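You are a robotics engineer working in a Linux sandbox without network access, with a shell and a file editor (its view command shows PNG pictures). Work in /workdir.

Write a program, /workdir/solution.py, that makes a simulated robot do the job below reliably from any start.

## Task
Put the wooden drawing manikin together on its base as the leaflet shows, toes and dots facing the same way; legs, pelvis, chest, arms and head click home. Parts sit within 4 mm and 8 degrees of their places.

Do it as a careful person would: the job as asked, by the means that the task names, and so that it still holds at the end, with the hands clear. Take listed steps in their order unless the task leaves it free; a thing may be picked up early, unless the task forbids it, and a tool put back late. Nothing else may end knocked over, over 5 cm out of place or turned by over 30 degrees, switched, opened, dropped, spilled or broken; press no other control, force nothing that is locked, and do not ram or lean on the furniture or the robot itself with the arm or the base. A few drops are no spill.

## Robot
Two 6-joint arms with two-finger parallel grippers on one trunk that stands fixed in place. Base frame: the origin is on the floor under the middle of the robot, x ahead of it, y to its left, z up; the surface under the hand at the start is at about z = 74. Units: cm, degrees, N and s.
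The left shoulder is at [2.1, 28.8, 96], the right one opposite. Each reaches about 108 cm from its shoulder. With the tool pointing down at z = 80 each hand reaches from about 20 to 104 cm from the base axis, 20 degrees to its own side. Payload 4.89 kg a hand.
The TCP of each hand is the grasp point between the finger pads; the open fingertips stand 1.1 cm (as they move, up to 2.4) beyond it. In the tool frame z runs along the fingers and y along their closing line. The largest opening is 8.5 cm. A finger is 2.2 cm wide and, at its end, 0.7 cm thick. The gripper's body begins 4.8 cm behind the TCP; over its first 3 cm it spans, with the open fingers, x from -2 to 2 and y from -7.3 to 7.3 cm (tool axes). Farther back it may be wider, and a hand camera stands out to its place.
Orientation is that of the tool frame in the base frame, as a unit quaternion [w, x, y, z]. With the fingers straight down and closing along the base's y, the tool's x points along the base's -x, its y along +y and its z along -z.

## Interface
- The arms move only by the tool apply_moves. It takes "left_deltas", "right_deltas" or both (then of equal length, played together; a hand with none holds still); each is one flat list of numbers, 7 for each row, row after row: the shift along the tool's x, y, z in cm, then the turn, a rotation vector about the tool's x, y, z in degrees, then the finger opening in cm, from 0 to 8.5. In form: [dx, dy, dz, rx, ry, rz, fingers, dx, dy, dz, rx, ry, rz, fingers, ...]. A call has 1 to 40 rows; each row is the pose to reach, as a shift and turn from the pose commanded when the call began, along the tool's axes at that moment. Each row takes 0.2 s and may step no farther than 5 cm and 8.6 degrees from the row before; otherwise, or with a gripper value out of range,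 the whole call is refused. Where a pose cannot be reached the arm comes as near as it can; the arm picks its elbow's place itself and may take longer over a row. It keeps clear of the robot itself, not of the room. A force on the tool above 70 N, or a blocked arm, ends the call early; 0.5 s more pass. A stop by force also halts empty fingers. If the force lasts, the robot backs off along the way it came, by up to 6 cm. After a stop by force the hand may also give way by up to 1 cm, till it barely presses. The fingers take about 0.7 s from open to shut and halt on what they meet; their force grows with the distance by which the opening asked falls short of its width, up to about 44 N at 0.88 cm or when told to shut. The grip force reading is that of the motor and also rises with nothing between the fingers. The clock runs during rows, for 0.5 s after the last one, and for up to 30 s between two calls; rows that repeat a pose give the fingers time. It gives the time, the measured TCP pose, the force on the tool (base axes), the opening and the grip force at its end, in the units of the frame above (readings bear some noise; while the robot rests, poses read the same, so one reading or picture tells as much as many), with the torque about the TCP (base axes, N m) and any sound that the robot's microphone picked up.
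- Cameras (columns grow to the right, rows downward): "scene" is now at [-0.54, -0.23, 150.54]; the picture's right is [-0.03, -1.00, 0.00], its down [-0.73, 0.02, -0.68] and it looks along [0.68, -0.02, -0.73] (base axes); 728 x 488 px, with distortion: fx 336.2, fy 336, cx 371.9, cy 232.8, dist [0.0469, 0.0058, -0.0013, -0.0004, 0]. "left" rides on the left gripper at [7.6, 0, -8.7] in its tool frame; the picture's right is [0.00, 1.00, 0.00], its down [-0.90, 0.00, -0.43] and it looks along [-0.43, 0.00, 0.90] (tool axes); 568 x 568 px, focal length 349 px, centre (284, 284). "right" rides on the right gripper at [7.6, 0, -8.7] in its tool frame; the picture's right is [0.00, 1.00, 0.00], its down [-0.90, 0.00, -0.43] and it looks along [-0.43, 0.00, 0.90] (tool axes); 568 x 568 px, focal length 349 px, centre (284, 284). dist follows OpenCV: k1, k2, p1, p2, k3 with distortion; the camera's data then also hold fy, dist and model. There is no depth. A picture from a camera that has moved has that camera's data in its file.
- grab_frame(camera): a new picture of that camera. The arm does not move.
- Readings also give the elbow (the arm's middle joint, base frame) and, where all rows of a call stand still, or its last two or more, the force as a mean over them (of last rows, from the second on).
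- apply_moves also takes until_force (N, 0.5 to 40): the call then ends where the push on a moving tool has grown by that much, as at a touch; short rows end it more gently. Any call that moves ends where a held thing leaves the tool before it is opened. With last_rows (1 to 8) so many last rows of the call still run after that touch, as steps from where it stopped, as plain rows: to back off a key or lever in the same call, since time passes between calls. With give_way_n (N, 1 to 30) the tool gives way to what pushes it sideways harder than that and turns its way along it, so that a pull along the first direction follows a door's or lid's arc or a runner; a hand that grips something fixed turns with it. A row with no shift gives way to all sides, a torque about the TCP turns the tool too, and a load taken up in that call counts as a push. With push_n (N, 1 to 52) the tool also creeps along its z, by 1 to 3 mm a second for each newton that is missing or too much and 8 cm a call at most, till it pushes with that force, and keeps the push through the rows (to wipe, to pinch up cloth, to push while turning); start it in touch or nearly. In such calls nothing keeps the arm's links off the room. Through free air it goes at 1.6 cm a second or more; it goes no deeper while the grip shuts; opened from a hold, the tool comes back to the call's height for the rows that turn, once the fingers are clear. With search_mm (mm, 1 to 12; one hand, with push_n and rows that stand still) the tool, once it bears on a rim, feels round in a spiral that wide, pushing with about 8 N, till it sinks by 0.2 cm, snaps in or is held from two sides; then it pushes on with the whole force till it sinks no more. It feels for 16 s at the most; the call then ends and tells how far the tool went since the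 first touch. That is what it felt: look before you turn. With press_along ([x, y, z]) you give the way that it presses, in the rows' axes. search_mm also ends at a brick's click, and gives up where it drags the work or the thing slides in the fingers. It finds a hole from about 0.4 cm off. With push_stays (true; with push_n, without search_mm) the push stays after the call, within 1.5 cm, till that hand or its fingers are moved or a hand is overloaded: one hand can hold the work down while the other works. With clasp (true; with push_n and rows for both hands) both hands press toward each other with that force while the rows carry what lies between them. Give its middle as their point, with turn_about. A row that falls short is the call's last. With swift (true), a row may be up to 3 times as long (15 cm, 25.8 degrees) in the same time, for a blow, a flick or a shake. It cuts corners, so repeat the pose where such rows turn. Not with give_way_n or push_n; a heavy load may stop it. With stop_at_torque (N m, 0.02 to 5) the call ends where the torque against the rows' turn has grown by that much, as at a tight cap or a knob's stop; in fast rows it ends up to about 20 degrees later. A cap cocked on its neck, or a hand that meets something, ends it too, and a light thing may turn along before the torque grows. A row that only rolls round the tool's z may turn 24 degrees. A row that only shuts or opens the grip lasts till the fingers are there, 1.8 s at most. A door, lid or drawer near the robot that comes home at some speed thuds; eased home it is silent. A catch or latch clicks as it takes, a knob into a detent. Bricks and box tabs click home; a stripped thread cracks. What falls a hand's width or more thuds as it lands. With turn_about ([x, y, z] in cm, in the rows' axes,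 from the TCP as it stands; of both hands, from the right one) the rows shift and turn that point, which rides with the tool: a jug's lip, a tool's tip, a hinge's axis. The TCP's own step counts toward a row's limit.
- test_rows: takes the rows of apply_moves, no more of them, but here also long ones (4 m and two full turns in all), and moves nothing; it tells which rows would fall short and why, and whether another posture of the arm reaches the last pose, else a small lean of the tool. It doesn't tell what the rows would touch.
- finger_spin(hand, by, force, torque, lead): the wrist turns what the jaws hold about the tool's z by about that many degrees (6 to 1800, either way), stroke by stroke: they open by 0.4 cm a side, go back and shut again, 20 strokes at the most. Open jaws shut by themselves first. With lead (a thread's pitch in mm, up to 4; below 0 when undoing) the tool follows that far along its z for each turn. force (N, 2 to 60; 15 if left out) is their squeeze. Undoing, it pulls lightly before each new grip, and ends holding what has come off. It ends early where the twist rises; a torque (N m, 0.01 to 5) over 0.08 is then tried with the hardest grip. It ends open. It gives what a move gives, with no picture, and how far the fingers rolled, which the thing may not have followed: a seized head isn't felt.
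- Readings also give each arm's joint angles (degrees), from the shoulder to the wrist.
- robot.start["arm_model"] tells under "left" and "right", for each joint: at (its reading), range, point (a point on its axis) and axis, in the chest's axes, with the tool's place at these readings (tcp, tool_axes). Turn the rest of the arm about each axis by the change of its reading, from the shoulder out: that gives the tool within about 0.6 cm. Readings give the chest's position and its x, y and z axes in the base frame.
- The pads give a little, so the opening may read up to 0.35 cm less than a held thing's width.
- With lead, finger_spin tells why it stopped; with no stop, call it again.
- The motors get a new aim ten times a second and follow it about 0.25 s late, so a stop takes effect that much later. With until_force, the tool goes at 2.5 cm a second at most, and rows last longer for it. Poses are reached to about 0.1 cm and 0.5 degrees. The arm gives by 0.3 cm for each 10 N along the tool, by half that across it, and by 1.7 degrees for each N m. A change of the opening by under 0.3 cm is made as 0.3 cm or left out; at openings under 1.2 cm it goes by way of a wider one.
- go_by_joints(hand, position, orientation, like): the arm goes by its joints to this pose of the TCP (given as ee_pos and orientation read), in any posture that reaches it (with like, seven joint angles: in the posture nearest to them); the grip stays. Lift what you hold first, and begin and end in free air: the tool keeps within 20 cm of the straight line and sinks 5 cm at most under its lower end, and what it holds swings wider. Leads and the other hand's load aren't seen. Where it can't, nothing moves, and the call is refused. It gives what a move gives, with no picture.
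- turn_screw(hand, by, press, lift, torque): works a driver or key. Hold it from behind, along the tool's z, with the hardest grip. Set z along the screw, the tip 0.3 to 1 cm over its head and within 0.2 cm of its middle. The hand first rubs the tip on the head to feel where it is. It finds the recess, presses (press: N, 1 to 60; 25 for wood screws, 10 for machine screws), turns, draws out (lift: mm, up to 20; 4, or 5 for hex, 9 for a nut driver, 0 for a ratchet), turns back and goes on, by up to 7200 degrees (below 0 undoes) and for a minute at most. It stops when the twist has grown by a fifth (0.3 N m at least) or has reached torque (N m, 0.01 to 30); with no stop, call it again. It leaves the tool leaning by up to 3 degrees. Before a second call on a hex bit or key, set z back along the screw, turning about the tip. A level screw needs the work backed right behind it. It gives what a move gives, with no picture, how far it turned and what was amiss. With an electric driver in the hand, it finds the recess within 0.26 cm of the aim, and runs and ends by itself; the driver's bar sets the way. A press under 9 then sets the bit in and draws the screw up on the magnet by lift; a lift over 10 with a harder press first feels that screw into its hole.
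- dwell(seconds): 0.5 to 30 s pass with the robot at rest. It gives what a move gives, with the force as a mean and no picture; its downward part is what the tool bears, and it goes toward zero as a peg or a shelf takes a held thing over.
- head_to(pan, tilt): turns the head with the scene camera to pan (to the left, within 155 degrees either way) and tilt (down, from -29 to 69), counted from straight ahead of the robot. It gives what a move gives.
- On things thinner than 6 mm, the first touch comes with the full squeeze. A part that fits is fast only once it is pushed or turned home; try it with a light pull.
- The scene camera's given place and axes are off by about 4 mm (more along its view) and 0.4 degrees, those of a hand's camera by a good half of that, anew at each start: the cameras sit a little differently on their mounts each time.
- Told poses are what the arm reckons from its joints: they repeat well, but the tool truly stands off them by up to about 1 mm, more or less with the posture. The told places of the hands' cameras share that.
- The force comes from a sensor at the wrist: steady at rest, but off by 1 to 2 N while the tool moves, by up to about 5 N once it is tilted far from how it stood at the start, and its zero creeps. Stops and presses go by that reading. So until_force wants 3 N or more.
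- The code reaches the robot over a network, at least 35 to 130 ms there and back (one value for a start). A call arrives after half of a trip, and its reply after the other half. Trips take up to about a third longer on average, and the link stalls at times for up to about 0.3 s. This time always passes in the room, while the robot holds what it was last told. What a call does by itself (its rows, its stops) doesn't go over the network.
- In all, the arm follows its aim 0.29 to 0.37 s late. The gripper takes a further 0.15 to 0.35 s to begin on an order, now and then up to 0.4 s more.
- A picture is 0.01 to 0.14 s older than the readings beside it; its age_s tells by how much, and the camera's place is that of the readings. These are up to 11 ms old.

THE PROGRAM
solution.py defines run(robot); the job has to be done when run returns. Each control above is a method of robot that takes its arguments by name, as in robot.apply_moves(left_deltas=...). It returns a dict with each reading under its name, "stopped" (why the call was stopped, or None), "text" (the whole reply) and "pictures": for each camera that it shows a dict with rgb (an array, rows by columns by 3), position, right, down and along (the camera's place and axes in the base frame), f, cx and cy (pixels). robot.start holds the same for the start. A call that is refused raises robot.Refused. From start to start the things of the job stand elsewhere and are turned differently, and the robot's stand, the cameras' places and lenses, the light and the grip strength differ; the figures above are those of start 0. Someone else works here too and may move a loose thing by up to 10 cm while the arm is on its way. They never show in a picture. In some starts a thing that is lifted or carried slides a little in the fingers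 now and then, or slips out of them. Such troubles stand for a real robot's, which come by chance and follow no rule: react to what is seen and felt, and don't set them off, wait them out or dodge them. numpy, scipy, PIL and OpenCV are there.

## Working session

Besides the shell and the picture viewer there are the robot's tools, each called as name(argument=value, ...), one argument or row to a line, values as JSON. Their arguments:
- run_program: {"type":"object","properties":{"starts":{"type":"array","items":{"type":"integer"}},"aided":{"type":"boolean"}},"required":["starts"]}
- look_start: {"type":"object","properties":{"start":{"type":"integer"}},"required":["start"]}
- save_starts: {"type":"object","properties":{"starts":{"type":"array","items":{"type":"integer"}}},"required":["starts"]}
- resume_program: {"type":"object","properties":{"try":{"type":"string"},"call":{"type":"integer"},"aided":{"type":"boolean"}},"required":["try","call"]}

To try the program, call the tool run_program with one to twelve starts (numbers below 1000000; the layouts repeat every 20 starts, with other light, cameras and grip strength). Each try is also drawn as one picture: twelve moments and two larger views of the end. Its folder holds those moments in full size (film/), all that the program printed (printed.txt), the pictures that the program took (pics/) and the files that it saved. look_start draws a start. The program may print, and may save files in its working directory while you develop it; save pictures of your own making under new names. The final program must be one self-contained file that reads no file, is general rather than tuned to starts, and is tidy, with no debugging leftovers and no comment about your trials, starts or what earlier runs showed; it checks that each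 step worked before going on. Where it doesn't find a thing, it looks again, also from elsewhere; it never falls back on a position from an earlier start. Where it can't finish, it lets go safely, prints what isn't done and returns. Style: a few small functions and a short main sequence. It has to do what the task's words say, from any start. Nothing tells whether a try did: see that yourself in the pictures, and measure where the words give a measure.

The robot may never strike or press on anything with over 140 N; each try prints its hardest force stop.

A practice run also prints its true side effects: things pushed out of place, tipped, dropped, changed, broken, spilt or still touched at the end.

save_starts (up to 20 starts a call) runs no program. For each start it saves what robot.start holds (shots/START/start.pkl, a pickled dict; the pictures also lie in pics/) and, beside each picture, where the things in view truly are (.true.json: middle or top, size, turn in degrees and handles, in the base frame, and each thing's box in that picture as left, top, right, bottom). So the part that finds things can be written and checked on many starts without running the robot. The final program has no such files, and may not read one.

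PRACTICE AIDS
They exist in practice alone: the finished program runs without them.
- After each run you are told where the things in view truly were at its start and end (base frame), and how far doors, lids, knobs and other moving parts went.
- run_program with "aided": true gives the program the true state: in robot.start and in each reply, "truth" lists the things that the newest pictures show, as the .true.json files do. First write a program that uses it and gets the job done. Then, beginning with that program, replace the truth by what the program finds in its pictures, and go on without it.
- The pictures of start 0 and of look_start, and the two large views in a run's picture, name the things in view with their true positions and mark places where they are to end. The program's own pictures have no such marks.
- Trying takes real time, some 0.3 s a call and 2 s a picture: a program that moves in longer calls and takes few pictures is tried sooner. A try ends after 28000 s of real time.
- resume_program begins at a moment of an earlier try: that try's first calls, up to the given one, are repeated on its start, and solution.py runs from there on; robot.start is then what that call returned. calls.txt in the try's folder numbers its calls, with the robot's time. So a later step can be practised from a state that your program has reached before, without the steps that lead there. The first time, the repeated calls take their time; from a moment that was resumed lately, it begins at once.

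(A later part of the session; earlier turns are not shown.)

View /workdir/pics/ev050b.png

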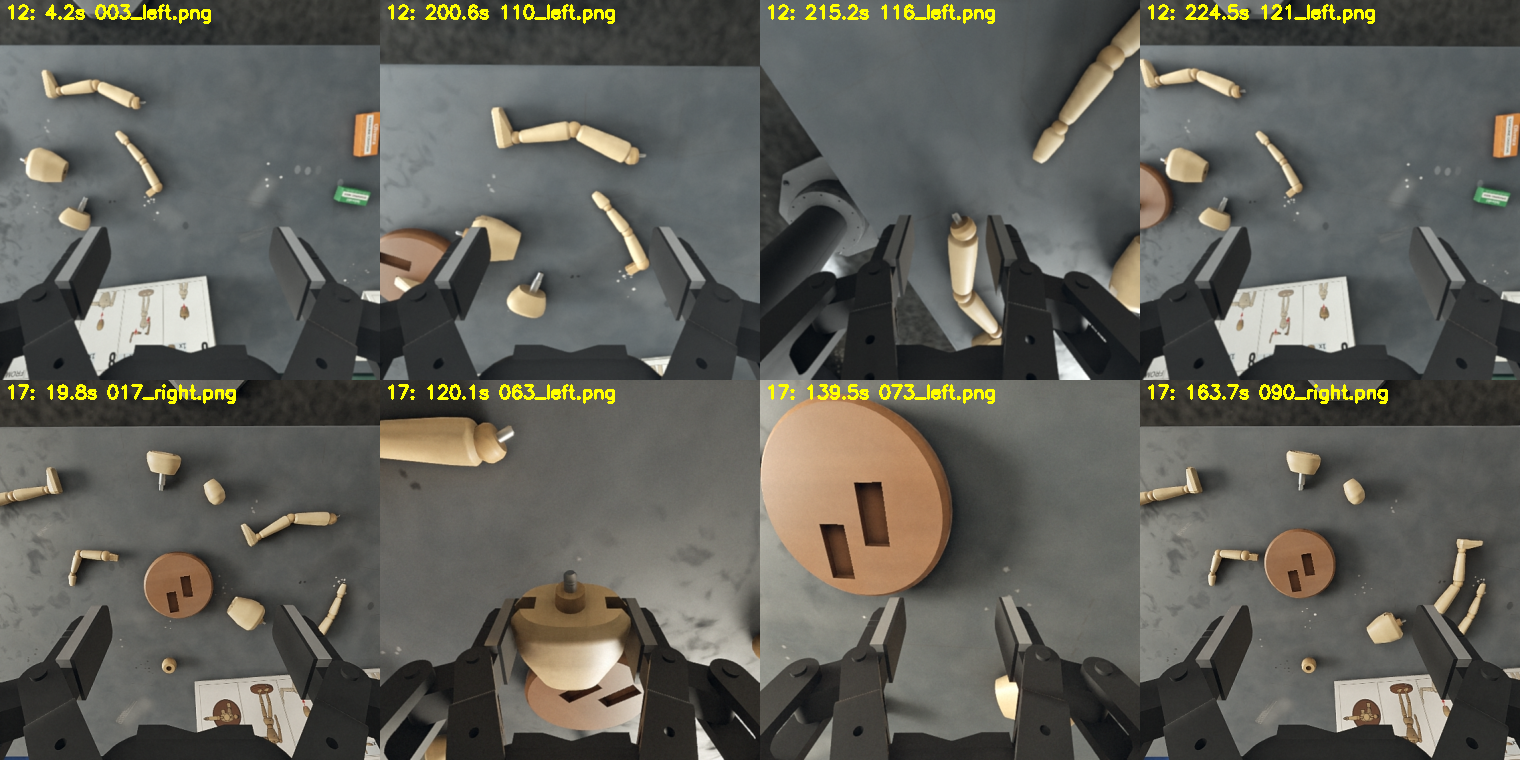

